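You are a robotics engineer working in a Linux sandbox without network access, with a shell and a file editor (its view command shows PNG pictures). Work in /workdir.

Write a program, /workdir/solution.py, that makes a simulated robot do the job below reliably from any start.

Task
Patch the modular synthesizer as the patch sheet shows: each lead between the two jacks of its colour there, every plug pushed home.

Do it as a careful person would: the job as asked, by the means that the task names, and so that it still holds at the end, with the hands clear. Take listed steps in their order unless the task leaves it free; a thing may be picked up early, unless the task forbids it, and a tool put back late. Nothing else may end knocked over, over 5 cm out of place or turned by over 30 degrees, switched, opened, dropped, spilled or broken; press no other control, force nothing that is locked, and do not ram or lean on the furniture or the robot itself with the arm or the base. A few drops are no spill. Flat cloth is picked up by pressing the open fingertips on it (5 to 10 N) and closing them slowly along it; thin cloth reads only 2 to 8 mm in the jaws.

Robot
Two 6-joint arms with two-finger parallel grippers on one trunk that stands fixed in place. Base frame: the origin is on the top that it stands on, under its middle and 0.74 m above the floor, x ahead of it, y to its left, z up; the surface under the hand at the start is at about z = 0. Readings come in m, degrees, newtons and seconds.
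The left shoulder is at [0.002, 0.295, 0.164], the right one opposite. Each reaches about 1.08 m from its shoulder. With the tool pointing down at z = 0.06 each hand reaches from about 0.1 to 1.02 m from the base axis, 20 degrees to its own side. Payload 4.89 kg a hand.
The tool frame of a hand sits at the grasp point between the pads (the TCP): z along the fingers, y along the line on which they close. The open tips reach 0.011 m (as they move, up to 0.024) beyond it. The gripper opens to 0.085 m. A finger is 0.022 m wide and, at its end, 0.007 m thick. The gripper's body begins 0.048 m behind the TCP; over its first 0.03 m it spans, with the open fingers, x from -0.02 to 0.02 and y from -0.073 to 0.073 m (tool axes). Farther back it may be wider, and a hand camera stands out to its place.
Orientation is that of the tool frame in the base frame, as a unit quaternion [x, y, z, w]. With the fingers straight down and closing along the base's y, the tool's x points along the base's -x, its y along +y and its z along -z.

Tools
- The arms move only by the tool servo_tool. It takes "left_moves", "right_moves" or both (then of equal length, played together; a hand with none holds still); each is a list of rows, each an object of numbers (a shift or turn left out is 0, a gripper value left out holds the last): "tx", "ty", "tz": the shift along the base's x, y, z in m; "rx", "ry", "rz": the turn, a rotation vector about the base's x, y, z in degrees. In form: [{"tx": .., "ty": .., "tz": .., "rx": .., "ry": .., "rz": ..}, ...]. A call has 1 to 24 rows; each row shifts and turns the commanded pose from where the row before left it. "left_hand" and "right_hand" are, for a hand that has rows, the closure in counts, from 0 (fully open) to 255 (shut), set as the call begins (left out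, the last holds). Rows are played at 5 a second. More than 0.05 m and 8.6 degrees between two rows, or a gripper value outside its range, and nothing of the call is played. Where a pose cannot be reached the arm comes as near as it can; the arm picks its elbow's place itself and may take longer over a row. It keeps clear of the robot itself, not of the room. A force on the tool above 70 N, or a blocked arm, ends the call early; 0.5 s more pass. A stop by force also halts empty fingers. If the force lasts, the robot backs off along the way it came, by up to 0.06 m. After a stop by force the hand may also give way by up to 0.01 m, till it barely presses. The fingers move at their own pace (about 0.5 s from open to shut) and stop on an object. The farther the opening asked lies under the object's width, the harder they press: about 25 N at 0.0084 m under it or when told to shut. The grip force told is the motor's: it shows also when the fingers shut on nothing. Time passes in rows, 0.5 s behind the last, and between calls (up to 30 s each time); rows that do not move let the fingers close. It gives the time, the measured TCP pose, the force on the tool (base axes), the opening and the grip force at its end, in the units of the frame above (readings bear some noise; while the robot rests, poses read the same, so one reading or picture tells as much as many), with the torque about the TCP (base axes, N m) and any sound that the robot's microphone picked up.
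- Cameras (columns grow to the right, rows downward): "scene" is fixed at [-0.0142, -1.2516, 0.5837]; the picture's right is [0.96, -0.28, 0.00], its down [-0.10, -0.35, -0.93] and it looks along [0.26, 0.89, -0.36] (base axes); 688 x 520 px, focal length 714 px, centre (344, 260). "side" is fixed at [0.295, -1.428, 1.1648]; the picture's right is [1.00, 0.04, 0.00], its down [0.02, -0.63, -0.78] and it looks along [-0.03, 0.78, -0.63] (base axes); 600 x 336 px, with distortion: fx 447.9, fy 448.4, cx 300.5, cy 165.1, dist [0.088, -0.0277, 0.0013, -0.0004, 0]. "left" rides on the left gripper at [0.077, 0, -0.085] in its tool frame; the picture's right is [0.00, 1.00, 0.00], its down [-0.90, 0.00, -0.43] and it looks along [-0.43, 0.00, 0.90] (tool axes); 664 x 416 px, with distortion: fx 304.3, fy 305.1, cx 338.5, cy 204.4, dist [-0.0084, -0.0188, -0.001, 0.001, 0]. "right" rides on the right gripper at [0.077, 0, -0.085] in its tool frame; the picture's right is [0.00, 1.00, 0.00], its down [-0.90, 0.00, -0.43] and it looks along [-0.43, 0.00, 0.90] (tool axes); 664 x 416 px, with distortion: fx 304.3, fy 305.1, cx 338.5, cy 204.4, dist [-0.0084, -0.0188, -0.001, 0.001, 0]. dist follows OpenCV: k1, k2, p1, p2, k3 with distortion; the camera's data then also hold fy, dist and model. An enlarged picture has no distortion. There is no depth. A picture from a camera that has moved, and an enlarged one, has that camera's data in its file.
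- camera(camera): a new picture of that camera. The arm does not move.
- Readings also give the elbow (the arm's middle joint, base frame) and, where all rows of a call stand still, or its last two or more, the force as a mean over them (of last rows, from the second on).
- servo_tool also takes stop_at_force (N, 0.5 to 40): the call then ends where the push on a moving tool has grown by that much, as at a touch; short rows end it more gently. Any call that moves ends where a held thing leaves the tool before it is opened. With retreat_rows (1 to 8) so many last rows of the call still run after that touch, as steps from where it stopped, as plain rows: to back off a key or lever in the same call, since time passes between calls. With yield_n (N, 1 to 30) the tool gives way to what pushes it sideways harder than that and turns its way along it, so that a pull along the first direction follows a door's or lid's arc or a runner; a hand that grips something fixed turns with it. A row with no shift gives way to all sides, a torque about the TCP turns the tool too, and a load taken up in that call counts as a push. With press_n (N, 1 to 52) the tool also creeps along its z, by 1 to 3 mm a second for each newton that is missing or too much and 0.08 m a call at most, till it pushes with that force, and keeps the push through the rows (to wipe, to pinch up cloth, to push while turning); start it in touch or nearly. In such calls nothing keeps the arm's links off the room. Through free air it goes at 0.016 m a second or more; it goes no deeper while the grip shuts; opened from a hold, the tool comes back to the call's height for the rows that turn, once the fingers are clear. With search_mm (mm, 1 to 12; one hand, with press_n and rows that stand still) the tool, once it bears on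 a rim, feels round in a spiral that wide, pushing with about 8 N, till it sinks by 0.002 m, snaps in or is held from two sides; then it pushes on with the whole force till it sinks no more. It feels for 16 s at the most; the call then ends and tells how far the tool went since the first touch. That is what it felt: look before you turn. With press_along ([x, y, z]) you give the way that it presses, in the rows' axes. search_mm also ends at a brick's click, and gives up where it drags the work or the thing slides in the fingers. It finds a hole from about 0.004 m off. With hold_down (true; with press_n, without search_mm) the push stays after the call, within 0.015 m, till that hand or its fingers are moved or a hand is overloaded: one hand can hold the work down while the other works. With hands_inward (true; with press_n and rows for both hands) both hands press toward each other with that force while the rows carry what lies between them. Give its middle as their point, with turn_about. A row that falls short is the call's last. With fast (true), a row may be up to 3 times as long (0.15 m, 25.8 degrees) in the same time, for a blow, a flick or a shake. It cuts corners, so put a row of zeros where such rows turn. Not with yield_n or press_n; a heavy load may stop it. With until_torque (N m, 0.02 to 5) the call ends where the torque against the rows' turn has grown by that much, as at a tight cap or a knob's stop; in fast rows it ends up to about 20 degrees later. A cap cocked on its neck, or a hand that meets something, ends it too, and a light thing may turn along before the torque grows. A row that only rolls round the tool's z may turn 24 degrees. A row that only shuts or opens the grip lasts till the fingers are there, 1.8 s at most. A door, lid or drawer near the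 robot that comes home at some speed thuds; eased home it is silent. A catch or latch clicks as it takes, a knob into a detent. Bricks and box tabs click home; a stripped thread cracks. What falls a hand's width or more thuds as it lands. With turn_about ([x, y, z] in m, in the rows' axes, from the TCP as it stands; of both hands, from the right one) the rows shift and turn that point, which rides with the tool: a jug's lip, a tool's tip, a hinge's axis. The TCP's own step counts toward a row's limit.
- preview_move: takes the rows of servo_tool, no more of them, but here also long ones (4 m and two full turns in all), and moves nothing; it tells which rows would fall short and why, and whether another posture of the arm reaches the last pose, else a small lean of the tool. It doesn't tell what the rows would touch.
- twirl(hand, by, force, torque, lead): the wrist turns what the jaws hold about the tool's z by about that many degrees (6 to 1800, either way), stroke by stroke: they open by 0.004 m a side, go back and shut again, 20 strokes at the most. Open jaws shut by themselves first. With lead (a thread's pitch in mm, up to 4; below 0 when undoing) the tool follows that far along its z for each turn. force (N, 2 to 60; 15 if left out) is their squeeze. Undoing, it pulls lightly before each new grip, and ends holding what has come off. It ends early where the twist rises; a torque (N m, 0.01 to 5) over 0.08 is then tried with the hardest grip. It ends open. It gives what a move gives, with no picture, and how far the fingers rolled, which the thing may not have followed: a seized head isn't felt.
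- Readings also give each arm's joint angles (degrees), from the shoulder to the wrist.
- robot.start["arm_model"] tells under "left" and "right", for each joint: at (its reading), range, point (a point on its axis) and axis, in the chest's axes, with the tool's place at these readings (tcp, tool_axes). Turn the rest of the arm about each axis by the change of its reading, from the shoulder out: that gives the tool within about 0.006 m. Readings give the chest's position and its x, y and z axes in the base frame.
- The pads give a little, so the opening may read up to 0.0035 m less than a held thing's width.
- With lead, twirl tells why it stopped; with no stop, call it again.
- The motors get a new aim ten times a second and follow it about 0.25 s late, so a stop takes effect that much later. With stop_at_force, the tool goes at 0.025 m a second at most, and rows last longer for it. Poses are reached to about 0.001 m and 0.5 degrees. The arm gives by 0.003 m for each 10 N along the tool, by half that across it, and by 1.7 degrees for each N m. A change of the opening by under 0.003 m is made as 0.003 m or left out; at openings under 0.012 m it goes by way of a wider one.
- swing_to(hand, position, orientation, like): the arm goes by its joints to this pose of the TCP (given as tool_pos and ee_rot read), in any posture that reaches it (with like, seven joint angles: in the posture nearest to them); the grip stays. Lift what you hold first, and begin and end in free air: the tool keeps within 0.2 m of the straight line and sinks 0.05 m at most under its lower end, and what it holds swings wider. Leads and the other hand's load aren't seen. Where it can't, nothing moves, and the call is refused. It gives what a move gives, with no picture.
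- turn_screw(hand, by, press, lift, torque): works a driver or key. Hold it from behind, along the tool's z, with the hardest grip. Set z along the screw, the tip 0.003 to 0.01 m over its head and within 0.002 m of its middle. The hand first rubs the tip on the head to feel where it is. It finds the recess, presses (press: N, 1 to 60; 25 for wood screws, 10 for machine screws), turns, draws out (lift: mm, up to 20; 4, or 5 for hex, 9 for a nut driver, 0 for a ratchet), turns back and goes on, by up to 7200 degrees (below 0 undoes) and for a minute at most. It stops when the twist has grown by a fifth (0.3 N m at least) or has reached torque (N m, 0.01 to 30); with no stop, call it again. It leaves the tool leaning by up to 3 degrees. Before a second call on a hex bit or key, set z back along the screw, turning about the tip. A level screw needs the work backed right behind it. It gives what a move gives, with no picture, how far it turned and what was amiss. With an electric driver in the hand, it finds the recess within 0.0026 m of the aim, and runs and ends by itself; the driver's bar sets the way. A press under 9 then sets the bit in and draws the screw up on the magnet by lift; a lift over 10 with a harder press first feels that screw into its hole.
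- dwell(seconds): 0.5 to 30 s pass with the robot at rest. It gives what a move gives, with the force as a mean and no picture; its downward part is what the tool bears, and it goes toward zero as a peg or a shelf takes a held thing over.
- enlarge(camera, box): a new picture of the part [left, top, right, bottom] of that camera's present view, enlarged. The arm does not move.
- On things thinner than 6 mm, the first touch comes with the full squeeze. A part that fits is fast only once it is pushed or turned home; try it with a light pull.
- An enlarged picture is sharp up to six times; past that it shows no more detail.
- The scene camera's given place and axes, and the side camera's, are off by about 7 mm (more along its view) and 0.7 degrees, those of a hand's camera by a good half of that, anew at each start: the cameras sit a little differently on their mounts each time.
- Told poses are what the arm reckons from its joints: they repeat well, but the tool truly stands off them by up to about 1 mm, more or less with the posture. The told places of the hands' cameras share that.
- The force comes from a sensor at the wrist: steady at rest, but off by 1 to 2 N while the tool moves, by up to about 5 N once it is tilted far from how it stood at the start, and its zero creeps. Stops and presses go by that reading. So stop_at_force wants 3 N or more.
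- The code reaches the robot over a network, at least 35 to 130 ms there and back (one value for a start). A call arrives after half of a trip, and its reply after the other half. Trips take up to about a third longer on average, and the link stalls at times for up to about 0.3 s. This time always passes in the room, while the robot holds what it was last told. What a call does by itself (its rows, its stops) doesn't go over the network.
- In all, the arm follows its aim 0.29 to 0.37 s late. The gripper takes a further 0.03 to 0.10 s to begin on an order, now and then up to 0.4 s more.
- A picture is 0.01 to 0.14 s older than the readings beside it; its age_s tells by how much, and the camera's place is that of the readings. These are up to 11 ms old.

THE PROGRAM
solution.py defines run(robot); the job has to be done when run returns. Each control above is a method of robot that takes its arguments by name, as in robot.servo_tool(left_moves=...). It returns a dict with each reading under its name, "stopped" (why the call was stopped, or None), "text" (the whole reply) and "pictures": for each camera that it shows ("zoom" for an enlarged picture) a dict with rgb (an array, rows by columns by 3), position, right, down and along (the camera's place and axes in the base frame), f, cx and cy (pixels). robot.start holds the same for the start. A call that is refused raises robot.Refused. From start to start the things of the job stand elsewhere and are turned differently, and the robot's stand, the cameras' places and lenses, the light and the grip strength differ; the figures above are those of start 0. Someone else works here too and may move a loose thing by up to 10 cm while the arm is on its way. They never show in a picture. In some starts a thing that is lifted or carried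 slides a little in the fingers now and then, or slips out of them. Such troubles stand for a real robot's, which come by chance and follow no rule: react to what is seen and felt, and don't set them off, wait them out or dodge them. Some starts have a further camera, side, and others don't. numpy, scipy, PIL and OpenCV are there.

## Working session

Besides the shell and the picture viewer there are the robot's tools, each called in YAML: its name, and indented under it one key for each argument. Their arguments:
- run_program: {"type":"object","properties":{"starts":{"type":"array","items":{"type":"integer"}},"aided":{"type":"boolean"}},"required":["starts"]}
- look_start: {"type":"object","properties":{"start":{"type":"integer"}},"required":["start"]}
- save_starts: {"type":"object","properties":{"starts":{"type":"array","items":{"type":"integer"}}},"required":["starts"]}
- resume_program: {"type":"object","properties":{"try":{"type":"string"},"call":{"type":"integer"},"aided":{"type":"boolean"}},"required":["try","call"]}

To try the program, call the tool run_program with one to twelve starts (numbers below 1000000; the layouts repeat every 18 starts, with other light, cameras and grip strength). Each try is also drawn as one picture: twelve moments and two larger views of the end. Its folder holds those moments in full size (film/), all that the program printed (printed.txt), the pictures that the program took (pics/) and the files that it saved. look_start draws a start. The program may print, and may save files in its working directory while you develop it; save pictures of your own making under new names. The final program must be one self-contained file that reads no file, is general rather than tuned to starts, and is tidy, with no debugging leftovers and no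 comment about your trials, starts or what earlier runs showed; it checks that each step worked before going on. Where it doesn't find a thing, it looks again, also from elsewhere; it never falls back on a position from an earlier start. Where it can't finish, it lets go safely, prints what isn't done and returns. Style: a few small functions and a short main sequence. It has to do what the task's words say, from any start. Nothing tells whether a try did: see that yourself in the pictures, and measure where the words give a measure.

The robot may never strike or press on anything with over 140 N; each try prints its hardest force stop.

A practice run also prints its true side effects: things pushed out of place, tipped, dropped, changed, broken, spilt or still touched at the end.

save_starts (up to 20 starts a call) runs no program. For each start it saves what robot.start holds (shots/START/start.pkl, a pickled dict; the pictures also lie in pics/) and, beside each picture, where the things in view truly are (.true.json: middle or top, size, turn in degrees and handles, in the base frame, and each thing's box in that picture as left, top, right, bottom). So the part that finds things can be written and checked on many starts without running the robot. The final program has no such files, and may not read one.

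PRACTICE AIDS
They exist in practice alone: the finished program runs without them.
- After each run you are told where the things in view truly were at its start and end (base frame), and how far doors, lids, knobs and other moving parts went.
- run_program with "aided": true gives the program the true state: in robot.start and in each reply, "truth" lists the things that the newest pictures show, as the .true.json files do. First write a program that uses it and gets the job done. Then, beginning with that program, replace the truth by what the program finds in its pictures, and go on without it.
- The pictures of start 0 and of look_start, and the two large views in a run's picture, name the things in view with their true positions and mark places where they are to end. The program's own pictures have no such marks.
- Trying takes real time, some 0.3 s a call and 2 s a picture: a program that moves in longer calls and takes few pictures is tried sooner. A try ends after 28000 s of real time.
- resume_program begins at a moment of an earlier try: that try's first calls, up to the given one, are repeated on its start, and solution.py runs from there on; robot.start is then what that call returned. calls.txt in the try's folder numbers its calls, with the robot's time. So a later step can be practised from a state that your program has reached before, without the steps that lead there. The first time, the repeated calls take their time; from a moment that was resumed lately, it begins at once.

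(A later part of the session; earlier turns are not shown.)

```bash
cd /workdir; cat src/1* src/2*
```

```text
"""Patch the modular synthesizer as its patch sheet shows.

The hand cameras find the panel, are calibrated on its jacks, and read the sheet.
Each lead is lifted by one plug, so that the other hangs pin down and can be taken so in
mid-air. When both hands hold a plug that way, each sets its plug in and pushes it home.
"""
import collections
import functools
import itertools

import cv2
import numpy as np
from scipy.optimize import least_squares
from scipy.spatial.transform import Rotation

X, Y, UP = np.eye(3)

# The panel, from its middle: u to the right, v to the back. Jacks 0-9 are the front row.
PANEL_HEIGHT = 0.048
PANEL_HALF = np.array([0.1645, 0.067])
MODULE = 0.06096
COLUMNS = (np.arange(10) - 4.5) * MODULE / 2
JACKS = np.array([(u, v) for v in (-0.0423, -0.0051) for u in COLUMNS])
KNOBS = np.array([(u, 0.0381) for u in COLUMNS])
RING, FINE = 0.0053, 0.0002

# The sheet: its lean, the scale of its drawing and the height of the drawing's middle.
SHEET_LEAN, SHEET_SCALE, SHEET_HEIGHT = np.radians(30), 1.29, 0.1635

# A plug, along its axis from the front face of its barrel.
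PIN, BARREL, SLEEVE, RADIUS = 0.014, 0.026, 0.036, 0.0055
Plug = collections.namedtuple("Plug", "face axis")

# Hues as log(red / green) and log(green / blue), with the panel's print taken for grey.
HUES = {"red": (0.92, 0.03), "yellow": (0.19, 1.07), "orange": (0.61, 0.69),
        "purple": (0.42, -0.69), "blue": (-0.37, -0.56), "green": (-0.65, 0.43)}
DULL_HUES = [(0.0, 0.0), (0.13, 0.18), (0.32, 0.38), (0.38, 0.1), (-0.15, -0.15)]

# The hand, in the tool frame.
PAD_TIP, PAD_HALF = 0.0238, 0.011
PAD_CORNER = np.array([PAD_HALF, 0.0, PAD_TIP])
SLANT, WIDE_SLANT = (np.array([np.sin(a), 0.0, np.cos(a)]) for a in np.radians([35, 44]))
BY_BARREL = Plug(np.array([0.0045, 0.0, 0.0337]), SLANT)
BY_BARREL_WIDE = Plug(np.array([0.0075, 0.0, 0.0333]), WIDE_SLANT)
BY_SHOULDER = Plug(PAD_CORNER + BARREL * SLANT, SLANT)
EYE = np.array([0.077, 0.0, -0.085])
SIGHT = np.array([-0.204, 0.0, 0.979])
JOINT_RANGE = np.array([[-150, 150], [-60, 100], [10, 160], [-60, 267], [20, 160], [-171, 171]])
PARKED = np.array([-12.0, -30.0, 95.0, 65.0, 90.0, 0.0])


class Trouble(Exception):
    """A step did not work."""


def attempt(step, *arguments):
    """Does a step; returns whether it worked, and tells what went wrong if not."""
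    try:
        step(*arguments)
    except Trouble as trouble:
        print(f"Trouble: {trouble}.")
        return False
    return True


# ---------------------------------------------------------------- geometry

def unit(v):
    v = np.asarray(v, float)
    return v / np.maximum(np.linalg.norm(v, axis=-1, keepdims=True), 1e-12)


def cross(a, b):
    return np.array([a[1] * b[2] - a[2] * b[1], a[2] * b[0] - a[0] * b[2], a[0] * b[1] - a[1] * b[0]])


def length(v):
    return float(np.linalg.norm(v))


def angle(a, b):
    return float(np.degrees(np.arccos(np.clip(unit(a) @ unit(b), -1, 1))))


def level(radians):
    return np.array([np.cos(radians), np.sin(radians), 0.0])


def turn(axis, degrees):
    return Rotation.from_rotvec(unit(axis) * np.radians(degrees)).as_matrix()


def frame(z, y):
    """Axes, as columns, with the given z and with y as near to the given one as can be."""
    z = unit(z)
    y = unit(y - z * (z @ y))
    return np.column_stack([cross(y, z), y, z])


def change(start, end):
    """The shift and the turn, in degrees, from one pose to another."""
    return np.r_[end[0] - start[0], Rotation.from_matrix(end[1] @ start[1].T).as_rotvec(degrees=True)]


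def span(start, end):
    """Distance and angle from one pose to another."""
    row = change(start, end)
    return length(row[:3]), length(row[3:])


def part_way(start, end, share):
    row = change(start, end) * share
    return start[0] + row[:3], Rotation.from_rotvec(row[3:], degrees=True).as_matrix() @ start[1]


def shifted(pose, by):
    return pose[0] + by, pose[1]


def drawn_back(pose, by):
    return shifted(pose, -by * pose[1][:, 2])


def in_room(pose, plug):
    return Plug(pose[0] + pose[1] @ plug.face, pose[1] @ plug.axis)


def in_hand(pose, plug):
    return Plug((plug.face - pose[0]) @ pose[1], plug.axis @ pose[1])


def holding(held, face, heading, axis=-UP):
    """The tool pose that has a held plug's face at a place, with the hand off to that heading from it."""
    axes = frame(axis, cross(axis, level(heading))) @ frame(held.axis, Y).T
    return face - axes @ held.face, axes


def lattice(low, high, step):
    return np.stack(np.meshgrid(*(np.arange(a, b + 1e-9, step) for a, b in zip(low, high))), -1).reshape(-1, 3)


def corners(points):
    return np.array(list(itertools.product(*zip(points.min(0), points.max(0)))))


def rod_gaps(points, rods):
    """Distances from points (rows) to the surfaces of rods (columns), each two ends and a radius."""
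    start, along = rods[:, :3], rods[:, 3:6] - rods[:, :3]
    offset = points[:, None] - start
    share = np.clip((offset * along).sum(2) / np.maximum((along * along).sum(1), 1e-12), 0, 1)
    return np.linalg.norm(offset - share[..., None] * along, axis=2) - rods[:, 6]


class Plane:
    """A rectangle's middle with its right and up directions."""

    def __init__(self, middle, right, up):
        self.middle, self.right, self.up = np.asarray(middle, float), right, up

    def at(self, uv):
        uv = np.asarray(uv, float)
        return self.middle + uv[..., :1] * self.right + uv[..., 1:2] * self.up

    def grid(self, width, height, step):
        u, v = (np.arange(-round(size / step / 2), round(size / step / 2) + 1) * step
                for size in (width, height))
        return self.at(np.stack(np.meshgrid(u, v), -1))

    def moved(self, middle):
        return Plane(middle, self.right, self.up)


def panel_plane(middle, heading):
    return Plane(middle, level(heading - np.pi / 2), level(heading))


def sheet_plane(middle, heading):
    up = UP * np.cos(SHEET_LEAN) + level(heading) * np.sin(SHEET_LEAN)
    return Plane(middle, SHEET_SCALE * level(heading - np.pi / 2), SHEET_SCALE * up)


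# ---------------------------------------------------------------- the arms' shape

def forward(side, joints):
    """The tool's pose and the arm's links as rods; side is 1 for the left arm, -1 for the right."""
    pan, lift, bend, nod, tip, roll = np.radians(joints)
    ahead = level(-side * pan)
    inward = -side * cross(UP, ahead)
    shoulder = np.array([0.06, 0.42 * side, 0.164])
    elbow = shoulder + 0.425 * (ahead * np.sin(lift) + UP * np.cos(lift))
    wrist = elbow + 0.392 * (ahead * np.sin(lift + bend) + UP * np.cos(lift + bend))
    pitch = lift + bend - nod
    link = ahead * np.cos(pitch) - UP * np.sin(pitch)
    z = -(UP * np.cos(pitch) + ahead * np.sin(pitch)) * np.sin(tip) + inward * np.cos(tip)
    x = -link * np.cos(roll) + cross(z, link) * np.sin(side * roll)
    hub = wrist + 0.134 * inward + 0.1 * link
    rods = np.array([[*a, *b, r] for a, b, r in (
        (shoulder - 0.164 * UP, shoulder, 0.075),
        (shoulder, shoulder + 0.145 * inward, 0.068),
        (shoulder + 0.138 * inward, elbow + 0.138 * inward, 0.056),
        (elbow + 0.145 * inward, elbow, 0.066),
        (elbow, wrist, 0.045),
        (wrist - 0.015 * inward, wrist + 0.134 * inward, 0.046),
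        (hub - 0.125 * link, hub, 0.046),
        (hub - 0.025 * z, hub + 0.115 * z, 0.043))])
    return (hub + 0.242 * z, np.column_stack([x, cross(z, x), z])), rods


def inverse(side, pose):
    """The joints for a tool pose with the elbow up, or None."""
    place, axes = pose
    z = axes[:, 2]
    hub = place - 0.242 * z - [0.06, 0.42 * side, 0.164]
    radius = np.hypot(hub[0], hub[1])
    if radius < 0.17:
        return None
    heading = np.arctan2(hub[1], hub[0]) + side * np.arcsin(0.134 / radius)
    ahead = level(heading)
    pitch = (np.arctan2(-z @ ahead, -z[2]) + np.pi) % (2 * np.pi) - np.pi
    link = ahead * np.cos(pitch) - UP * np.sin(pitch)
    out, high = (hub - 0.1 * link) @ ahead, hub[2] - 0.1 * link[2]
    cosine = (out ** 2 + high ** 2 - 0.425 ** 2 - 0.392 ** 2) / (2 * 0.425 * 0.392)
    if abs(cosine) > 1:
        return None
    bend = np.arccos(cosine)
    lift = np.arctan2(out, high) - np.arctan2(0.392 * np.sin(bend), 0.425 + 0.392 * cosine)
    tip = np.arccos(np.clip(-side * z @ cross(UP, ahead), -1, 1))
    roll = side * np.arctan2(axes[:, 0] @ cross(z, link), -axes[:, 0] @ link)
    joints = np.degrees([-side * heading, lift, bend, lift + bend - pitch, tip, roll])
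    return joints if np.all((JOINT_RANGE[:, 0] < joints) & (joints < JOINT_RANGE[:, 1])) else None


@functools.lru_cache(maxsize=None)
def finger_points(opening):
    """Points on the two fingertips, in the tool frame."""
    across = np.linspace(-PAD_HALF, PAD_HALF, 5)
    layers = ((0.0, PAD_TIP), (0.0075, PAD_TIP), (0.0135, 0.018))
    return np.array([(x, side * (opening / 2 + y), z) for y, end in layers for x in across
                     for z in np.linspace(-0.012, end, 7) for side in (-1, 1)])


@functools.lru_cache(maxsize=None)
def hand_balls(opening):
    """Balls that hold the hand behind its fingertips, camera included, in the tool frame."""
    half = opening / 2
    balls = [(0.082, 0, -0.101, 0.023), (0.052, 0, -0.118, 0.012), (0, 0, -0.125, 0.043)]
    for side in (-1, 1):
        balls += [(0, side * (half + 0.011), -0.022, 0.017), (0, side * (half + 0.025), -0.030, 0.017),
                  (0, side * (half + 0.008), -0.045, 0.020), (0, side * (half + 0.037), -0.048, 0.018),
                  (0, side * (half + 0.048), -0.067, 0.018), (0, side * 0.02, -0.080, 0.029)]
        balls += [(-0.046, side * 0.008, z, 0.013) for z in (-0.095, -0.115)]
    return np.array(balls)


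def link_balls(rods):
    share = np.linspace(0, 1, 7)[:, None, None]
    centres = rods[:, :3] * (1 - share) + rods[:, 3:6] * share
    return np.column_stack([centres.reshape(-1, 3), np.tile(rods[:, 6], 7)])


# ---------------------------------------------------------------- the room

def solid(*faces):
    """A convex body from its faces, each an outward normal and a point."""
    return np.array([[*unit(normal), unit(normal) @ np.asarray(point, float)] for normal, point in faces])


def block(plane, low, high, top):
    """The upright block over a rectangle of a level plane."""
    return solid((-plane.right, plane.at(low)), (-plane.up, plane.at(low)),
                 (plane.right, plane.at(high)), (plane.up, plane.at(high)), (UP, top * UP))


def solid_gap(points, radii, solids):
    return min(((points @ body[:, :3].T - body[:, 3]).max(1) - radii).min() for body in solids)


class Room:
    """What the arms have to keep clear of, and what has been plugged in so far."""

    MAST = np.array([[0, 0, 0, 0, 0, 0.07, 0.05], [-0.08, 0, 0.09, 0.03, 0, 0.09, 0.035],
                     [0, 0, 0.1, -0.2, 0, 0.8, 0.025]])

    def __init__(self):
        self.panel = self.sheet = self.lettering = None
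        self.plugged, self.home, self.desk_views = {}, set(), []
        self.build()

    def jack(self, number):
        return self.panel.at(JACKS[number])

    def build(self):
        """hard stops everything, clutter all but the fingertips; cords may lie within soft."""
        self.hard = [solid((UP, -0.001 * UP)), solid((X, -0.36 * X))]
        self.clutter = [solid((UP, 0.008 * UP))]
        self.soft = [solid((UP, 0.03 * UP))]
        self.rods = self.MAST
        panel = self.panel
        if panel is None:
            self.soft += [solid((UP, 0.27 * UP)), solid((-Y, 0.57 * Y))]
            return
        top = panel.middle[2]
        self.hard += [block(panel, -PANEL_HALF + (0, 0.002), PANEL_HALF - (0, 0.002), top - 0.001),
                      solid((-panel.up, panel.at((0, 0.34)))), solid((panel.right, panel.at((-0.68, 0)))),
                      block(panel, (0.6, -0.1), (2, 1), 0.3)]
        self.hard += [block(panel, (u - 0.007, -0.069), (u + 0.007, 0.069), top + 0.005)
                      for u in (-0.1585, 0.1585)]
        self.clutter.append(block(panel, (0.4, -0.12), (2, 1), 0.024))
        ahead, high = (0.1, 0.105) if self.plugged else (0.04, 0.06)
        self.soft.append(block(panel, -PANEL_HALF - (0, ahead), PANEL_HALF + (0, ahead - 0.04), top + high))
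        self.hard.append(self.sheet_stand())
        knobs = [[*p, *(p + 0.011 * UP), 0.012] for p in panel.at(KNOBS)]
        self.rods = np.vstack([self.MAST, knobs])

    def sheet_stand(self):
        sheet = self.sheet
        if sheet is None:
            return block(self.panel, (-0.45, 0.09), (0.45, 1), 0.28)
        front = unit(cross(sheet.right, sheet.up))
        return solid((front, sheet.middle + 0.008 * front), (UP, 0.275 * UP),
                     (sheet.right, sheet.at((0.169, 0))), (-sheet.right, sheet.at((-0.169, 0))))

    def hides(self, eye, places):
        """Which of the places lie behind the sheet from there."""
        sheet = self.sheet
        front = cross(sheet.right, sheet.up)
        share = (sheet.middle - eye) @ front / ((places - eye) @ front)
        uv = (eye + share[:, None] * (places - eye) - sheet.middle) @ np.transpose([sheet.right, sheet.up])
        return np.all(np.abs(uv / SHEET_SCALE ** 2 + (0, 0.028)) < (0.166, 0.118), axis=1) & (share > 0)

    def note(self, jack, colour):
        """Notes the plug that stands in a jack; None for no plug."""
        self.home.discard(jack)
        self.plugged = {number: plug for number, plug in {**self.plugged, jack: colour}.items() if plug}
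        self.build()

    def plug_rods(self, but=None, cords=False):
        """The standing plugs as rods, with the upright starts of their cords if wanted."""
        parts = [(BARREL - 0.002, 0.007), (SLEEVE, 0.0045)] + [(0.046, 0.004)] * cords
        places = [self.jack(number) for number in self.plugged if number != but]
        return np.array([[*p, *(p + high * UP), radius] for p in places for high, radius in parts]).reshape(-1, 7)

# ---------------------------------------------------------------- pictures

class View:
    """A picture with its camera; mount is the camera's shift and turn from where it is told to be."""

    def __init__(self, picture, mount, white):
        self.picture, self.rgb, self.white = picture, picture["rgb"], white
        left, _, right = np.linalg.svd([picture["right"], picture["down"], picture["along"]])
        self.told = left @ right
        self.focal = np.array([picture["f"], picture.get("fy", picture["f"])])
        self.centre = np.array([picture["cx"], picture["cy"]]) - 0.5
        self.lens = np.asarray(picture.get("dist", np.zeros(5)), float)
        self.set_mount(mount)

    def set_mount(self, mount):
        self.eye = self.picture["position"] + mount[:3] @ self.told
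        self.axes = Rotation.from_rotvec(mount[3:]).as_matrix() @ self.told

    def depth(self, points):
        return (points - self.eye) @ self.axes[2]

    def scale(self, points):
        """Pixels to the metre at these points."""
        return self.focal[0] / np.maximum(self.depth(points), 1e-3)

    def project(self, points):
        local = (points - self.eye) @ self.axes.T
        x, y = (np.clip(local[..., k] / np.maximum(local[..., 2], 1e-3), -2, 2) for k in (0, 1))
        k1, k2, p1, p2, k3 = self.lens
        square = np.minimum(x * x + y * y, 2)
        gain = 1 + square * (k1 + square * (k2 + square * k3))
        bent = [x * gain + 2 * p1 * x * y + p2 * (square + 2 * x * x),
                y * gain + p1 * (square + 2 * y * y) + 2 * p2 * x * y]
        return np.stack(bent, -1) * self.focal + self.centre

    def shows(self, points):
        pixels = self.project(points)
        return np.all((pixels > 1) & (pixels < np.array(self.rgb.shape[1::-1]) - 2), axis=-1)

    def on_level(self, point, height):
        """The place at that height which is seen in line with a point."""
        return self.eye + (point - self.eye) * (height - self.eye[2]) / (point[2] - self.eye[2])

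    def sample(self, points, image):
        return pick(image, self.project(points))

    def grey(self):
        return self.rgb.astype(np.float32).mean(2)

    def hue(self):
        logs = np.log(cv2.GaussianBlur(self.rgb.astype(np.float32), (0, 0), 0.7) + 6)
        return logs[..., :2] - logs[..., 1:] - np.float32(self.white)

    def mask(self, colour, near):
        """From 0 to 1, how surely each pixel has this colour; glints on things near that point are filled."""
        def off(hue):
            return np.hypot(self.hue[..., 0] - hue[0], self.hue[..., 1] - hue[1])

        rivals = [hue for name, hue in HUES.items() if name != colour] + DULL_HUES
        sure = np.clip(0.5 + (np.min([off(hue) for hue in rivals], 0) - off(HUES[colour])) / 0.2, 0, 1)
        size = 2 * int(0.0013 * self.scale(near)) + 1
        return cv2.morphologyEx(sure, cv2.MORPH_CLOSE, cv2.getStructuringElement(cv2.MORPH_ELLIPSE, (size, size)))


def pick(image, pixels):
    """An image's values at the given pixels, zero outside it."""
    flat = pixels.reshape(-1, 2).astype(np.float32)
    padded = np.vstack([flat, np.zeros((-len(flat) % 256, 2), np.float32)]).reshape(-1, 256, 2)
    values = cv2.remap(image, padded, None, cv2.INTER_LINEAR)
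    return values.reshape(-1, *image.shape[2:])[:len(flat)].reshape(pixels.shape[:-1] + image.shape[2:])


@functools.lru_cache(maxsize=None)
def panel_pattern(step):
    """The panel's print in shades of grey: dark strips, knobs and jacks."""
    uv = Plane(np.zeros(3), X, Y).grid(0.304, 0.126, step / 2)[..., :2]
    pattern = np.full(uv.shape[:2], 0.7, np.float32)
    in_module = (uv[..., 0] + MODULE / 2) % MODULE - MODULE / 2
    pattern[(np.abs(in_module) < 0.0282) & (np.abs(uv[..., 1] + 0.0382) < 0.0156)] = 0.28
    for centres, radius, shade in ((KNOBS, 0.008, 0.22), (JACKS, RING, 0.48)):
        for centre in centres:
            pattern[np.linalg.norm(uv - centre, axis=2) < radius] = shade
    return cv2.GaussianBlur(pattern, (0, 0), 1.2)[::2, ::2].copy()


def match_panel(view, planes, width, height, step):
    """How well the panel's print is seen at best in any of the planes, and that plane set on it."""
    pattern = panel_pattern(step)
    smooth = cv2.GaussianBlur(view.grey, (0, 0), 0.4 * step * view.scale(planes[0].middle)) - view.grey.mean()
    grain = np.random.default_rng(0).standard_normal((500, 500), np.float32)
    best = (-1.0, None)
    for plane in planes:
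        grid = plane.grid(width, height, step)
        flat = view.sample(grid, smooth) + grain[:grid.shape[0], :grid.shape[1]]
        _, score, _, (column, row) = cv2.minMaxLoc(cv2.matchTemplate(flat, pattern, cv2.TM_CCOEFF_NORMED))
        if score > best[0]:
            best = score, plane.moved(grid[row + pattern.shape[0] // 2, column + pattern.shape[1] // 2])
    return best


def heading_of(plane):
    return np.arctan2(plane.right[1], plane.right[0]) + np.pi / 2


def find_panel(view):
    planes = [panel_plane((0.33, 0, PANEL_HEIGHT), heading) for heading in np.radians(np.arange(-40, 41, 2))]
    score, rough = match_panel(view, planes, 0.9, 0.6, 0.002)
    planes = [panel_plane(rough.middle, heading_of(rough) + more) for more in np.radians(np.arange(-2, 2, 0.5))]
    return match_panel(view, planes, 0.324, 0.144, 0.001) if score > 0.4 else (score, None)


def find_sheet(view, panel):
    score, sheet = 0, sheet_plane(panel.at((0, 0.23)) + (SHEET_HEIGHT - PANEL_HEIGHT) * UP, heading_of(panel))
    for reach, degrees, width, step in ((0.1, 20, 0.7, 0.003), (0.02, 4, 0.36, 0.002), (0.004, 1, 0.334, 0.001)):
        middle, heading = sheet.middle * (1, 1, 0) + SHEET_HEIGHT * UP, heading_of(sheet)
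        planes = [sheet_plane(middle + level(heading) * reach * a, heading + np.radians(degrees) * b)
                  for a, b in itertools.product(np.linspace(-1, 1, 11), np.linspace(-1, 1, 9))]
        score, sheet = match_panel(view, planes, width, width - 0.18, step)
    return score, sheet


def find_rings(view, panel, reach=0.0045):
    """The numbers of the jacks whose rings are seen near their places, and the rings' pixels."""
    step = 0.0002
    offsets = Plane(np.zeros(3), X, Y).grid(0.0128, 0.0128, step)[..., :2]
    rim = np.exp(-0.5 * ((np.linalg.norm(offsets, axis=2) - RING) / 0.0004) ** 2).astype(np.float32)
    outward = (unit(offsets) * rim[..., None]).astype(np.float32)
    numbers, pixels = [], []
    for number, place in enumerate(panel.at(JACKS)):
        grid = panel.moved(place).grid(0.0128 + 2 * reach, 0.0128 + 2 * reach, step)
        if not view.shows(grid[::len(grid) - 1, ::len(grid) - 1]).all():
            continue
        flat = cv2.GaussianBlur(view.sample(grid, view.grey), (0, 0), 1.5)
        slope = np.stack(np.gradient(flat)[::-1], -1) * (1 if number >= 10 else -1)
        size = np.linalg.norm(slope, axis=2, keepdims=True)
        slope = (slope / np.sqrt(size + 1e-3)).astype(np.float32)
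        fit = cv2.matchTemplate(slope, outward, cv2.TM_CCORR)
        total = cv2.matchTemplate(np.sqrt(size).astype(np.float32), rim, cv2.TM_CCORR)
        _, peak, _, (column, row) = cv2.minMaxLoc(fit)
        if peak > 0.8 * total[row, column] and 0 < min(row, column) and max(row, column) < len(fit) - 1:
            shift = [(a - c) / (2 * (a - 2 * b + c)) for a, b, c in
                     (fit[row, column - 1:column + 2], fit[row - 1:row + 2, column])]
            uv = (np.array([column, row]) + shift - len(fit) // 2) * step
            numbers.append(number)
            pixels.append(view.project(panel.moved(place).at(uv)))
    return numbers, np.array(pixels)


def adjust(panel, sightings):
    """The panel's pose and both cameras' mounts that explain the sightings (side, view, rings) best."""
    def unpack(x):
        return panel_plane(x[:3], x[3]), {1: x[4:10], -1: x[10:16]}, x[16:].reshape(-1, 3)

    def misfit(x):
        plane, mounts, wobble = unpack(x)
        parts = [wobble.ravel() / 0.0004, [(x[2] - PANEL_HEIGHT) / 0.001]]
        parts += [mount / np.repeat([0.004, 0.008], 3) for mount in mounts.values()]
        for (side, view, (numbers, pixels)), shift in zip(sightings, wobble):
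            view.set_mount(mounts[side])
            places = plane.at(JACKS[numbers]) + shift
            parts.append(((view.project(places) - pixels) / view.scale(places)[:, None]).ravel() / 0.0002)
        return np.concatenate(parts)

    start = np.r_[panel.middle, heading_of(panel), np.zeros(12 + 3 * len(sightings))]
    return unpack(least_squares(misfit, start, loss="soft_l1", f_scale=2.0, x_scale=0.001).x)[:2]


def markings(grey, valid, uv):
    """Fine light and dark marks in a square-on picture, and the part of it that counts as the panel's face."""
    valid = np.float32(valid & np.all(np.abs(uv + (0, 0.018)) < (0.151, 0.045), axis=-1))
    valid = cv2.erode(cv2.morphologyEx(valid, cv2.MORPH_CLOSE, np.ones((5, 5))), np.ones((9, 9)))
    fine, coarse = (cv2.GaussianBlur(np.log(grey + 8) * valid, (0, 0), blur)
                    / (cv2.GaussianBlur(valid, (0, 0), blur) + 1e-4) for blur in (1.5, 7))
    return np.tanh((fine - coarse) / 0.15) * valid, valid


def read_lettering(sightings):
    """The marks on the empty panel, laid out by its jacks, as most of the fullest sightings show them."""
    uv, marks = Plane(np.zeros(3), X, Y).grid(0.36, 0.18, FINE)[..., :2], []
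    for _, view, (numbers, pixels) in sorted(sightings, key=lambda sighting: -len(sighting[2][0]))[:5]:
        layout = cv2.perspectiveTransform(uv, cv2.findHomography(JACKS[numbers], pixels)[0])
        marks.append(markings(pick(view.grey, layout), True, uv)[0])
    return np.median(marks, 0)


def find_jack(view, room, jack):
    """Where a jack is seen, by the lettering around it that neither leads nor the held pin hide; else where it was."""
    uv = Plane(np.r_[JACKS[jack], 0], X, Y).grid(0.06, 0.06, FINE)[..., :2]
    grid, place = room.panel.at(uv), room.jack(jack)
    toward = unit((view.eye - place) * (1, 1, 0))
    along, across = (grid - place) @ toward, (grid - place) @ cross(toward, UP)
    clear = (along > -0.028) & ((along > -0.004) | (np.abs(across) > 0.003))
    dull = np.linalg.norm(view.sample(grid, view.hue), axis=2) < 0.42
    seen, valid = markings(view.sample(grid, view.grey), view.shows(grid) & clear & dull, uv)
    known = cv2.getRectSubPix(room.lettering, (421, 421), JACKS[jack] / FINE + (900, 450))
    power = np.maximum(cv2.matchTemplate(known ** 2, valid, cv2.TM_CCORR) * (seen ** 2).sum(), 1e4)
    _, score, _, best = cv2.minMaxLoc(cv2.matchTemplate(known, seen, cv2.TM_CCORR) / np.sqrt(power))
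    return room.panel.at(JACKS[jack] + (60 - np.array(best)) * FINE) if score > 0.38 else place


def print_hue(view, panel):
    """The mean hue of the panel's light print."""
    grid = panel.moved(panel.at((0, 0.008))).grid(0.29, 0.04, 0.002)
    grid = grid[view.shows(grid)]
    grey = view.sample(grid, view.grey)
    return view.sample(grid, view.hue)[grey > 0.8 * np.median(grey)].mean(0) + view.white


def read_sheet(view, sheet):
    """For each colour on the sheet its two jacks, or None if the picture leaves a doubt."""
    shares = []
    for colour in HUES:
        mask = view.mask(colour, sheet.middle)
        shares.append([cv2.blur(view.sample(sheet.moved(place).grid(0.014, 0.014, 0.0005), mask), (13, 13))
                       [6:-6, 6:-6].max() for place in sheet.at(JACKS)])
    shares = np.array(shares)
    marked = (shares > 0.7) & (shares == shares.max(0))
    patch = {colour: list(np.flatnonzero(row)) for colour, row in zip(HUES, marked) if row.any()}
    clear = view.shows(sheet.at(JACKS)).all() and patch and all(len(jacks) == 2 for jacks in patch.values())
    return patch if clear else None
```

```bash
cd /workdir; cat src/3* src/4* src/5*
```

```text
# ---------------------------------------------------------------- plugs in pictures

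# Where a plug has its colour (weight above 0) and where not: mm behind its face, mm aside, weight.
PROBES = np.array([(s, t, 1 / 21) for s in (2, 7, 13, 19, 24) for t in (-3.8, 0, 3.8)]
                  + [(s, 0, 2 / 21) for s in (29, 34, 39)]
                  + [(s, t, -1 / 20) for s in (2, 7, 13, 19, 24) for t in (-7.5, 7.5)]
                  + [(s, t, -1 / 20) for s in (32, 37) for t in (-5.5, 5.5)]
                  + [(s, t, -2 / 20) for s, t in ((-3.5, -3.5), (-3.5, 3.5), (-8, 0))]) * (0.001, 0.001, 1)


def pointing(elevations, step):
    """Directions all round at each of the elevations, about that many degrees apart."""
    return np.array([level(heading) * np.cos(rise) + UP * np.sin(rise) for rise in np.radians(elevations)
                     for heading in np.linspace(0, 2 * np.pi, int(360 * np.cos(rise) / step) + 2)[1:]])


def likeness(views, masks, faces, axes):
    """How much each of these plugs looks like what the masks show, 1 at best."""
    total = 0
    for view, mask in zip(views, masks):
        aside = unit(np.cross(axes, faces - view.eye))
        points = faces[:, None] - PROBES[:, :1] * axes[:, None] + PROBES[:, 1:2] * aside[:, None]
        total = total + view.sample(points, mask) @ PROBES[:, 2]
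    return total / len(views)


def contour(view, plug):
    """Points on the barrel's outline as the view has it, and the way outward at each."""
    face, axis = plug
    sight = face - BARREL / 2 * axis - view.eye
    aside = unit(cross(axis, sight))
    bulge = -np.sign(axis @ sight) * cross(aside, axis)
    points = [(face - s * axis + RADIUS * way, way)
              for s in np.linspace(0.002, BARREL - 0.002, 10) for way in (aside, -aside)]
    points += [(face + RADIUS * (np.sin(a) * aside + np.cos(a) * bulge), axis) for a in np.linspace(-1.1, 1.1, 12)]
    return np.array(points).transpose(1, 0, 2)


def edges(view, mask, plug, reach):
    """For each point of the contour the nearby edge's pixel, the way across it, and whether there is one."""
    points, outward = contour(view, plug)
    pixels, scale = view.project(points), view.scale(plug.face)
    across = unit(view.project(points + 0.001 * outward) - pixels)
    offsets = np.arange(-round(2 * reach * scale) - 4, round(2 * reach * scale) + 5) / 2
    lines = pixels[:, None] + offsets[:, None] * across[:, None]
    shades = pick(cv2.GaussianBlur(view.rgb.astype(np.float32), (0, 0), 0.8), lines)
    wide = max(2.0, 0.0005 * scale) * across[:, None]
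    fall = pick(mask, lines - wide) - pick(mask, lines + wide)
    slope = np.linalg.norm(np.gradient(shades, axis=1), axis=2)
    best = np.clip((slope * (fall > 0.4)).argmax(1), 1, len(offsets) - 2)
    rows = np.arange(len(points))
    close = np.abs(offsets - offsets[best][:, None]) < wide.std() * 2.2
    weights = np.maximum(slope - 0.6 * slope[rows, best][:, None], 0) * close + 1e-9
    found = pixels + across * ((weights @ offsets) / weights.sum(1))[:, None]
    return found, across, fall[rows, best] > 0.4


def refine(views, masks, plug, doubt):
    """The plug set on the edges in the pictures; doubt is how far off its place may be."""
    axes = frame(plug.axis, X if abs(plug.axis[0]) < 0.7 else Y)

    def varied(x):
        return Plug(plug.face + x[:3], unit(plug.axis + axes[:, :2] @ x[3:] * 20))

    def misfit(x):
        parts = [x[:3] / doubt, x[3:] / 0.01]
        for view, (found, across, seen) in zip(views, sightings):
            off = ((view.project(contour(view, varied(x))[0]) - found) * across).sum(1)
            parts.append(off[seen] / (0.3 + 0.00005 * len(views) ** 2 * view.scale(plug.face) / 2))
        return np.concatenate(parts)

    x = np.zeros(5)
    for reach in (0.0025, 0.0012, 0.0006):
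        sightings = [edges(view, mask, varied(x), reach) for view, mask in zip(views, masks)]
        x = least_squares(misfit, x, loss="soft_l1", x_scale=0.001, max_nfev=15).x
    return varied(x)


def depth_inside(views, masks, places):
    """How deep each of the places lies within what all the masks show."""
    return np.min([view.sample(places, cv2.distanceTransform(np.uint8(mask > 0.5), cv2.DIST_L2, 5))
                   / view.scale(places) for view, mask in zip(views, masks)], 0)


def cord_at(views, colours, places):
    """Whether a cord of one of these colours runs through any of the places."""
    return any(depth_inside(views, [view.mask(colour, places[0]) for view in views], places).max() > 0.0014
               for colour in colours)


def find_plugs(views, colour, places, directions, doubt=0.003, least=0.62):
    """The plugs of a colour that lie at any of the places, the likeliest first."""
    masks = [view.mask(colour, places.mean(0)) for view in views]
    thickness = depth_inside(views, masks, places)
    axes = np.repeat(directions, 11, 0)
    ahead = axes * np.tile(np.linspace(0.003, BARREL - 0.003, 11), len(directions))[:, None]
    found = []
    for _ in range(10):
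        if thickness.max() < 0.0033:
            break
        seed = places[thickness.argmax()]
        best = likeness(views, masks, seed + ahead, axes).argmax()
        plug = refine(views, masks, Plug(seed + ahead[best], axes[best]), doubt)
        score = likeness(views, masks, plug.face[None], plug.axis[None])[0]
        thickness[np.linalg.norm(places - seed, axis=1) < 0.009] = 0
        if score > least:
            found.append((score, plug))
            thickness[rod_gaps(places, np.r_[plug.face, plug.face - SLEEVE * plug.axis, 0.01][None])[:, 0] < 0] = 0
    return [plug for _, plug in sorted(found, key=lambda entry: -entry[0])]


def slide_of(view, colour, plug):
    """How far a plug is seen ahead of where it should be along its axis, or None."""
    aside = unit(cross(plug.axis, view.eye - plug.face))
    rim = [plug.face + RADIUS * (np.sin(a) * aside + np.cos(a) * cross(aside, plug.axis))
           for a in np.linspace(-0.9, 0.9, 11)]
    slides = np.arange(-0.012, 0.012, 0.0001)
    shown = view.sample(rim + slides[:, None, None] * plug.axis, view.mask(colour, plug.face)).mean(1)
    fall = np.convolve(shown, np.repeat([-1, 0, 1], [20, 1, 20]) / 20, "valid")
    return slides[20 + fall.argmax()] if fall.max() > 0.3 else None


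def pin_tip(view, plug):
    """Where the tip of a plug's pin is seen, near where it should be."""
    aside = unit(cross(plug.axis, view.eye - plug.face))
    near = cross(aside, plug.axis)
    tip = plug.face + PIN * plug.axis
    shape = [(tip + 0.0009 * (np.sin(a) * aside + np.cos(a) * near), plug.axis) for a in np.linspace(-1, 1, 6)]
    for way in (aside, -aside):
        shape += [(tip - s * plug.axis + 0.00175 * way, way) for s in np.linspace(0.002, 0.009, 12)]
        shape += [(tip - s * plug.axis + (0.0009 + 0.6 * s) * way, unit(way + 0.6 * plug.axis))
                  for s in (0.0001, 0.0005, 0.0009)]
    points, outward = np.array(shape).transpose(1, 0, 2)
    steps = lattice((-0.002, -0.0007, 0), (0.002, 0.0002, 0), 0.00005)
    shifts = steps[:, :1] * aside + steps[:, 1:2] * plug.axis
    smooth = cv2.GaussianBlur(view.rgb.astype(np.float32), (0, 0), 1.0)
    inside, outside = (view.sample(points + shifts[:, None] + by * outward, smooth) for by in (-0.00012, 0.00012))
    bare = np.linalg.norm(view.sample(points + shifts[:, None] - 0.0005 * outward, view.hue), axis=2) < 0.6
    score = (np.sqrt(np.linalg.norm(inside - outside, axis=2)) * bare).mean(1)
    return tip + shifts[(score - np.square((steps + (0, 0.00025, 0)) / (0.003, 0.0008, 1)).sum(1)).argmax()]


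def find_hole(view, place, reach):
    """Where the dark hole of the jack at a place is seen, or None; it may be twice as far off along the view."""
    toward = unit((view.eye - place) * (1, 1, 0))
    grid = Plane(place, cross(toward, UP), toward).grid(0.007 + 2 * reach, 0.007 + 4.5 * reach, 0.0001)
    radius = np.linalg.norm(Plane(np.zeros(3), X, Y).grid(0.007, 0.007, 0.0001), axis=2)
    shades = np.interp(radius, [0.0019, 0.0023, 0.0026, 0.0029], [0, 1.3, 1.3, 1]).astype(np.float32)
    fit = cv2.matchTemplate(view.sample(grid, view.grey), shades, cv2.TM_CCOEFF_NORMED)
    _, score, _, (column, row) = cv2.minMaxLoc(fit)
    return grid[row + 35, column + 35] if score > 0.6 else None


def clutter(view, plug):
    """The share of the desk beside a plug, where the fingers go, that is covered by leads."""
    spots = [plug.face - s * plug.axis + t * unit(cross(UP, plug.axis))
             for s in np.arange(0.002, 0.03, 0.002) for t in np.r_[-0.02:-0.007:0.002, 0.008:0.021:0.002]]
    return sum(view.sample(np.array(spots), view.mask(colour, plug.face)).mean() for colour in HUES)


# ---------------------------------------------------------------- an arm

def counts(opening):
    return int(round(np.clip(253 - opening * 2850, 0, 255))) if opening > 0 else 255


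def arm_rods(side, joints, opening):
    """An arm with its hand as rods."""
    (place, axes), rods = forward(side, joints)
    hand = hand_balls(opening)
    centres = place + hand[:, :3] @ axes.T
    fingers = [*(place - 0.02 * axes[:, 2]), *(place + 0.02 * axes[:, 2]), opening / 2 + 0.014]
    return np.vstack([rods, np.column_stack([centres, centres, hand[:, 3]]), fingers])


def play(rows, **options):
    """One call with rows for one arm or both; returns why it was stopped, or None."""
    for arm, moves in rows.items():
        options[arm.name + "_moves"] = [dict(zip(("tx", "ty", "tz", "rx", "ry", "rz"), map(float, row)))
                                        for row in moves]
    try:
        reply = arm.robot.servo_tool(**options)
    except arm.robot.Refused as refusal:
        raise Trouble(f"a move was refused ({refusal})")
    for each in (arm, arm.other):
        each.read(reply)
    arm.sounds += [line for line in reply["text"].splitlines() if line.startswith("heard")]
    return reply["stopped"]


def glide(paths, pace=1.0, **options):
    """Takes each arm through its poses, all together and with a soft start and stop."""
    paths = {arm: [arm.pose, *poses] for arm, poses in paths.items()}
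    legs = np.max([[length(np.divide(span(a, b), (0.048, 8.4))) for a, b in zip(poses, poses[1:])]
                   for poses in paths.values()], 0)
    marks = np.r_[0, np.cumsum(legs * 1.6 / pace + 1e-6)]
    calls = int(marks[-1] / 23) + 1
    for call in range(calls):
        eased = (1 - np.cos(np.linspace(0, np.pi, int(marks[-1] / calls) + 3))) / 2
        stages = np.interp((call + eased) / calls * marks[-1], marks, np.arange(len(marks))).clip(0, len(legs) - 1e-9)
        rows = {}
        for arm, poses in paths.items():
            way = [part_way(poses[int(stage)], poses[int(stage) + 1], stage % 1) for stage in stages]
            rows[arm] = [change(a, b) for a, b in zip(way, way[1:])]
        stopped = play(rows, **options)
        if stopped:
            raise Trouble(f"a move was stopped ({stopped})")
    for arm, poses in paths.items():
        distance, degrees = span(arm.pose, poses[-1])
        if distance > 0.01 or degrees > 3:
            raise Trouble(f"the {arm.name} arm fell short")


class Arm:
    """One arm with its hand and camera; held is the pose in the hand of a plug that is fit to be set in."""

    def __init__(self, robot, side, room):
        self.robot, self.side, self.room = robot, side, room
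        self.name = "left" if side > 0 else "right"
        self.mount, self.white = np.zeros(6), np.zeros(2)
        self.other = self.held = self.tip = None
        self.gripping, self.sounds, self.strain = False, [], np.zeros(3)
        self.read(robot.start)

    def read(self, reply):
        self.pose = (np.array(reply[self.name + "_tool_pos"]),
                     Rotation.from_quat(reply[self.name + "_ee_rot"]).as_matrix())
        self.joints = np.delete(reply[self.name + "_joint angles"], 2)
        self.opening = reply[self.name + "_grip_width"]
        self.force = np.array(reply[self.name + "_ft_force"])
        self.rods = arm_rods(self.side, self.joints, round(self.opening, 2))
        if not self.holds:
            self.gripping, self.held = False, None

    @property
    def holds(self):
        return self.gripping and self.opening > 0.002

    def heard(self, sound):
        """Whether there was such a sound while this arm moved, since it was last asked."""
        count = len(self.sounds)
        self.sounds = [line for line in self.sounds if sound not in line]
        return len(self.sounds) < count

    # --- what is free

    def gap(self, joints, opening, travelling=False, other=None, **plugs):
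        """The least room, beyond the margins, between the arm in this posture and anything else."""
        room = self.room
        (place, axes), rods = forward(self.side, joints)
        tips = place + finger_points(opening) @ axes.T
        hand = hand_balls(opening)
        hand = np.column_stack([place + hand[:, :3] @ axes.T, hand[:, 3]])
        links = link_balls(rods[3:]) + (0, 0, 0, 0.012)
        balls = np.vstack([hand, links])
        solids = room.hard + (room.soft if travelling else [])
        fixed = np.vstack([room.rods, room.plug_rods(**plugs)])
        robot = np.vstack([self.other.rods if other is None else other, room.MAST, rods[:2]])
        return min(solid_gap(tips, 0, solids), solid_gap(balls[:, :3], balls[:, 3], solids + room.clutter),
                   rod_gaps(tips, fixed).min(), rod_gaps(tips[::7], robot).min() - 0.02,
                   (rod_gaps(hand[:, :3], fixed).min(1) - hand[:, 3]).min(),
                   (rod_gaps(balls[:, :3], robot).min(1) - balls[:, 3]).min() - 0.015,
                   (rod_gaps(hand[:, :3], rods[2:5]).min(1) - hand[:, 3]).min() - 0.01,
                   (rod_gaps(links[:, :3], rods[2:3]).min(1) - links[:, 3]).reshape(7, -1)[:, 3:].min())

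    def posture(self, pose, opening, travelling=False, **which):
        """The joints for a pose that is in reach and free, or None."""
        joints = inverse(self.side, pose)
        margin = 0.008 if travelling else 0.0
        return joints if joints is not None and self.gap(joints, opening, travelling, **which) > margin else None

    def can_follow(self, poses, opening, **which):
        """Whether the arm gets from each of the poses to the next in a straight line."""
        last = inverse(self.side, poses[0])
        for start, end in zip(poses, poses[1:]):
            for share in np.linspace(0, 1, int(length(np.divide(span(start, end), (0.012, 6)))) + 2)[1:]:
                joints = self.posture(part_way(start, end, share), opening, **which)
                if joints is None or last is None or np.abs(joints - last).max() > 40:
                    return False
                last = joints
        return True

    def route(self, goal, opening, **which):
        """Postures that lead through free air to the goal, or None."""
        def steps(a, b):
            return np.linspace(a, b, int(np.abs(b - a).max() / 3) + 2)[1:]

        def free(a, b):
            least = min(0.005, self.gap(a, opening, True, **which) - 0.003)
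            return all(self.gap(joints, opening, True, **which) > least for joints in steps(a, b))

        def raised(joints, by):
            higher = inverse(self.side, shifted(forward(self.side, joints)[0], by * UP))
            return joints if higher is None else higher

        start = self.joints
        random = np.random.default_rng(0)
        ways = [[]] + [[raised(start, by), raised(goal, by)] for by in (0.05, 0.12, 0.2)]
        ways += [[raised(start, 0.05), via, raised(goal, 0.05)] for via in
                 np.clip(random.normal((start + goal + PARKED) / 3, 22, (80, 6)), *JOINT_RANGE.T)]
        for way in ways:
            legs = list(zip([start] + way, way + [goal]))
            if all(free(a, b) for a, b in legs):
                return [joints for a, b in legs for joints in steps(a, b)]
        return None

    def can_come(self, poses, opening, **which):
        """Whether the arm gets through free air to the first of the poses, and then along them."""
        return (self.can_follow(poses, opening, **which)
                and self.route(inverse(self.side, poses[0]), opening, other=which.get("other")) is not None)

    # --- moving

    def go(self, *poses, pace=0.5):
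        for pose in poses:
            glide({self: [pose]}, pace)

    def creep(self, pose, force):
        """Goes slowly toward a pose; returns whether that force stopped it."""
        count = min(int(span(self.pose, pose)[0] / 0.0012) + 1, 24)
        return bool(play({self: [change(self.pose, pose) / count] * count}, stop_at_force=force))

    def bear(self, shift):
        """Aims that much farther against what is in the way; the arm's own give turns this into force."""
        aim, count = self.pose[0] + self.strain + shift, int(length(shift) / 0.0015) + 1
        stopped = play({self: [np.r_[shift / count, 0, 0, 0]] * count + [np.zeros(6)]})
        self.strain = np.zeros(3) if stopped else aim - self.pose[0]

    def ease(self):
        self.bear(-self.strain)
        self.strain = np.zeros(3)

    def open(self, opening):
        self.gripping, self.held = False, None
        play({self: np.zeros((2, 6))}, **{self.name + "_hand": counts(opening)})

    def grip(self):
        self.open(0.0)
        self.gripping = True

    def travel(self, goal, opening=0.0):
        """Goes by the joints through free air to a posture; an empty hand gets that opening there."""
        if goal is None:
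            raise Trouble(f"the {self.name} arm has no free posture")
        if np.abs(goal - self.joints).max() > 0.5:
            way = self.route(goal, round(self.opening, 2))
            if way is None:
                raise Trouble(f"the {self.name} arm finds no free way")
            glide({self: [forward(self.side, joints)[0] for joints in way]}, 0.7 if self.holds else 1.0)
        if not self.holds and abs(self.opening - opening) > 0.004:
            self.open(opening)

    def park(self):
        self.travel(PARKED)

    def lift(self, height):
        """Goes straight up, as near to that height as the arm can."""
        for rise in np.arange(height - self.pose[0][2], 0.005, -0.02):
            if self.can_follow([shifted(self.pose, min(rise, 0.04) * UP), shifted(self.pose, rise * UP)], 0.012):
                return self.go(shifted(self.pose, rise * UP), pace=0.7)

    def rise(self, degrees):
        """Turns by that much and rises with the fingers down, so that any cord slides off; fails if one tugs."""
        low = self.pose[0] + 0.02 * UP, turn(UP, degrees) @ self.pose[1]
        upright = frame(-UP, low[1][:, 1])
        ways = ([low, (np.r_[drawn_back(low, by)[0][:2], high], upright)]
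                for high in (0.35, 0.3) for by in (0.1, 0.05, 0.0, -0.05, -0.1))
        way = next((way for way in ways if self.can_follow(way, 0.018)), None)
        if way is None:
            raise Trouble(f"the {self.name} hand has no room to rise")
        glide({self: way}, 0.7, stop_at_force=7)

    def leave(self):
        """Draws the open hand back and rises, turning out from under a cord that has caught on it; then parks."""
        if self.pose[0][2] < 0.28:
            if self.opening < 0.015:
                self.open(0.018)
            back = drawn_back(self.pose, 0.05)
            for degrees in (0, -50 * self.side, 50 * self.side):
                self.go(back, pace=0.4)
                if attempt(self.rise, degrees):
                    break
            self.lift(0.3)
        self.park()

    # --- looking

    def viewpoint(self, eye, target, heading=None):
        """The nearest free posture that sets the camera at eye with the target clear of the fingers."""
        postures = []
        for towards in [heading] if heading is not None else np.radians(np.arange(0, 360, 30)):
            axes = frame(target - eye, level(towards + np.pi / 2)) @ frame(SIGHT, Y).T
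            postures.append(self.posture((eye - axes @ EYE, axes), 0.0, travelling=True))
        postures = [joints for joints in postures if joints is not None]
        return min(postures, key=lambda joints: np.abs(joints - self.joints).max(), default=None)

    def view(self, around=None):
        """A new picture, enlarged on the given points if there are any."""
        if around is None:
            return View(self.robot.camera(camera=self.name)["pictures"][self.name], self.mount, self.white)
        place, axes = self.pose
        whole = self.robot.start["pictures"][self.name]
        size = np.array(whole["rgb"].shape[1::-1])
        along = axes @ unit([-0.43, 0, 0.9026])
        here = View({**whole, "position": place + axes @ EYE, "right": axes[:, 1],
                     "down": cross(along, axes[:, 1]), "along": along}, self.mount, self.white)
        pixels = here.project(np.reshape(around, (-1, 3))).clip(0, size)
        half = size * np.clip((np.ptp(pixels, axis=0) / size).max(), 1 / 6, 1) / 2
        middle = np.clip((pixels.min(0) + pixels.max(0)) / 2, half, size - half)
        box = [int(round(edge)) for edge in np.r_[middle - half, middle + half]]
        return View(self.robot.enlarge(camera=self.name, box=box)["pictures"]["zoom"], self.mount, self.white)

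    def look(self, eye, target, around=None, heading=None):
        """A picture of the target from eye, with the other arm parked; None if the camera cannot get there."""
        self.other.park()
        joints = self.viewpoint(np.asarray(eye, float), np.asarray(target, float), heading)
        if joints is None:
            return None
        self.travel(joints)
        return self.view(around)


# ---------------------------------------------------------------- the survey

def outline(plane, half):
    return plane.at(np.array([(-1, -1), (1, -1), (1, 1), (-1, 1)]) * half)


def wake(robot):
    """The two arms, raised and drawn back."""
    room = Room()
    arms = [Arm(robot, side, room) for side in (1, -1)]
    arms[0].other, arms[1].other = arms[::-1]
    for arm in arms:
        place, axes = arm.pose
        above = np.r_[place[:2], max(place[2], 0.42)]
        arm.go((above, axes), (np.r_[min(place[0], 0.42), above[1:]], axes), pace=1.0)
    return arms, room


def locate_panel(arms):
    for arm, (x, y) in itertools.product(arms, ((0.3, 0.0), (0.3, 0.12), (0.3, -0.12), (0.38, 0.0))):
        view = arm.look((x, y, 0.48), (x, y, 0), heading=0.0)
        score, panel = find_panel(view) if view else (0, None)
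        if score > 0.6:
            return panel
    raise Trouble("the synthesizer is not in sight")


def sheet_sightings(arms, panel):
    """The sheet's plane and the arm that sees it, from one place after another."""
    heading = heading_of(panel)
    wide = sheet_plane(panel.at((0, 0.23)) + (SHEET_HEIGHT - PANEL_HEIGHT) * UP, heading)
    for arm, u in itertools.product(arms, (0.0, -0.1, 0.1)):
        view = arm.look(panel.at((u, -0.06)) + 0.35 * UP, wide.middle, outline(wide, (0.28, 0.12)), heading)
        score, sheet = find_sheet(view, panel) if view else (0, None)
        if score > 0.6:
            yield sheet, arm
    raise Trouble("the patch sheet cannot be read")


def calibrate(arms, room):
    """Looks at the jacks from several sides, and so finds the panel and the cameras' mounts exactly."""
    panel, sightings = room.panel, []
    target = panel.at((0, -0.022))
    for arm in arms:
        hues = []
        for u, v, high, heading in ((0, 0, 0.2, 0), (0.03, -0.03, 0.23, 75), (0.12, -0.08, 0.2, 35),
                                    (0, -0.13, 0.14, 0), (-0.17, -0.16, 0.135, -50), (-0.12, -0.08, 0.2, -35),
                                    (-0.03, -0.03, 0.23, -75), (0.06, 0, 0.28, 40), (-0.06, 0, 0.28, -40),
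                                    (0, -0.05, 0.3, 0)):
            view = len(hues) < 6 and arm.look(panel.at((u * arm.side, v)) + high * UP, target,
                                              outline(panel.moved(target), (0.15, 0.035)),
                                              heading_of(panel) + np.radians(heading * arm.side))
            if view:
                seen = match_panel(view, [panel], 0.33, 0.15, 0.001)[1]
                rings = find_rings(view, seen)
                if len(rings[0]) >= 8:
                    sightings.append((arm.side, view, rings))
                    hues.append(print_hue(view, seen))
        if len(hues) < 3:
            raise Trouble(f"the {arm.name} camera does not see the jacks")
        arm.white = np.median(hues, 0)
    room.panel, mounts = adjust(panel, sightings)
    room.lettering = read_lettering(sightings)
    for arm in arms:
        arm.mount = mounts[arm.side]


def survey(arms, room):
    """Finds the panel and the sheet; returns each lead's colour with its left and right jack."""
    room.panel = locate_panel(arms)
    room.build()
    room.sheet, _ = next(sheet_sightings(arms, room.panel))
    room.build()
    calibrate(arms, room)
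    for room.sheet, arm in sheet_sightings(arms[::-1], room.panel):
        room.build()
        view = arm.view(outline(room.sheet, (0.168, 0.08)))
        patch = read_sheet(view, match_panel(view, [room.sheet], 0.33, 0.15, 0.001)[1])
        if patch:
            return {colour: sorted(jacks, key=lambda jack: JACKS[jack, 0]) for colour, jacks in patch.items()}
```

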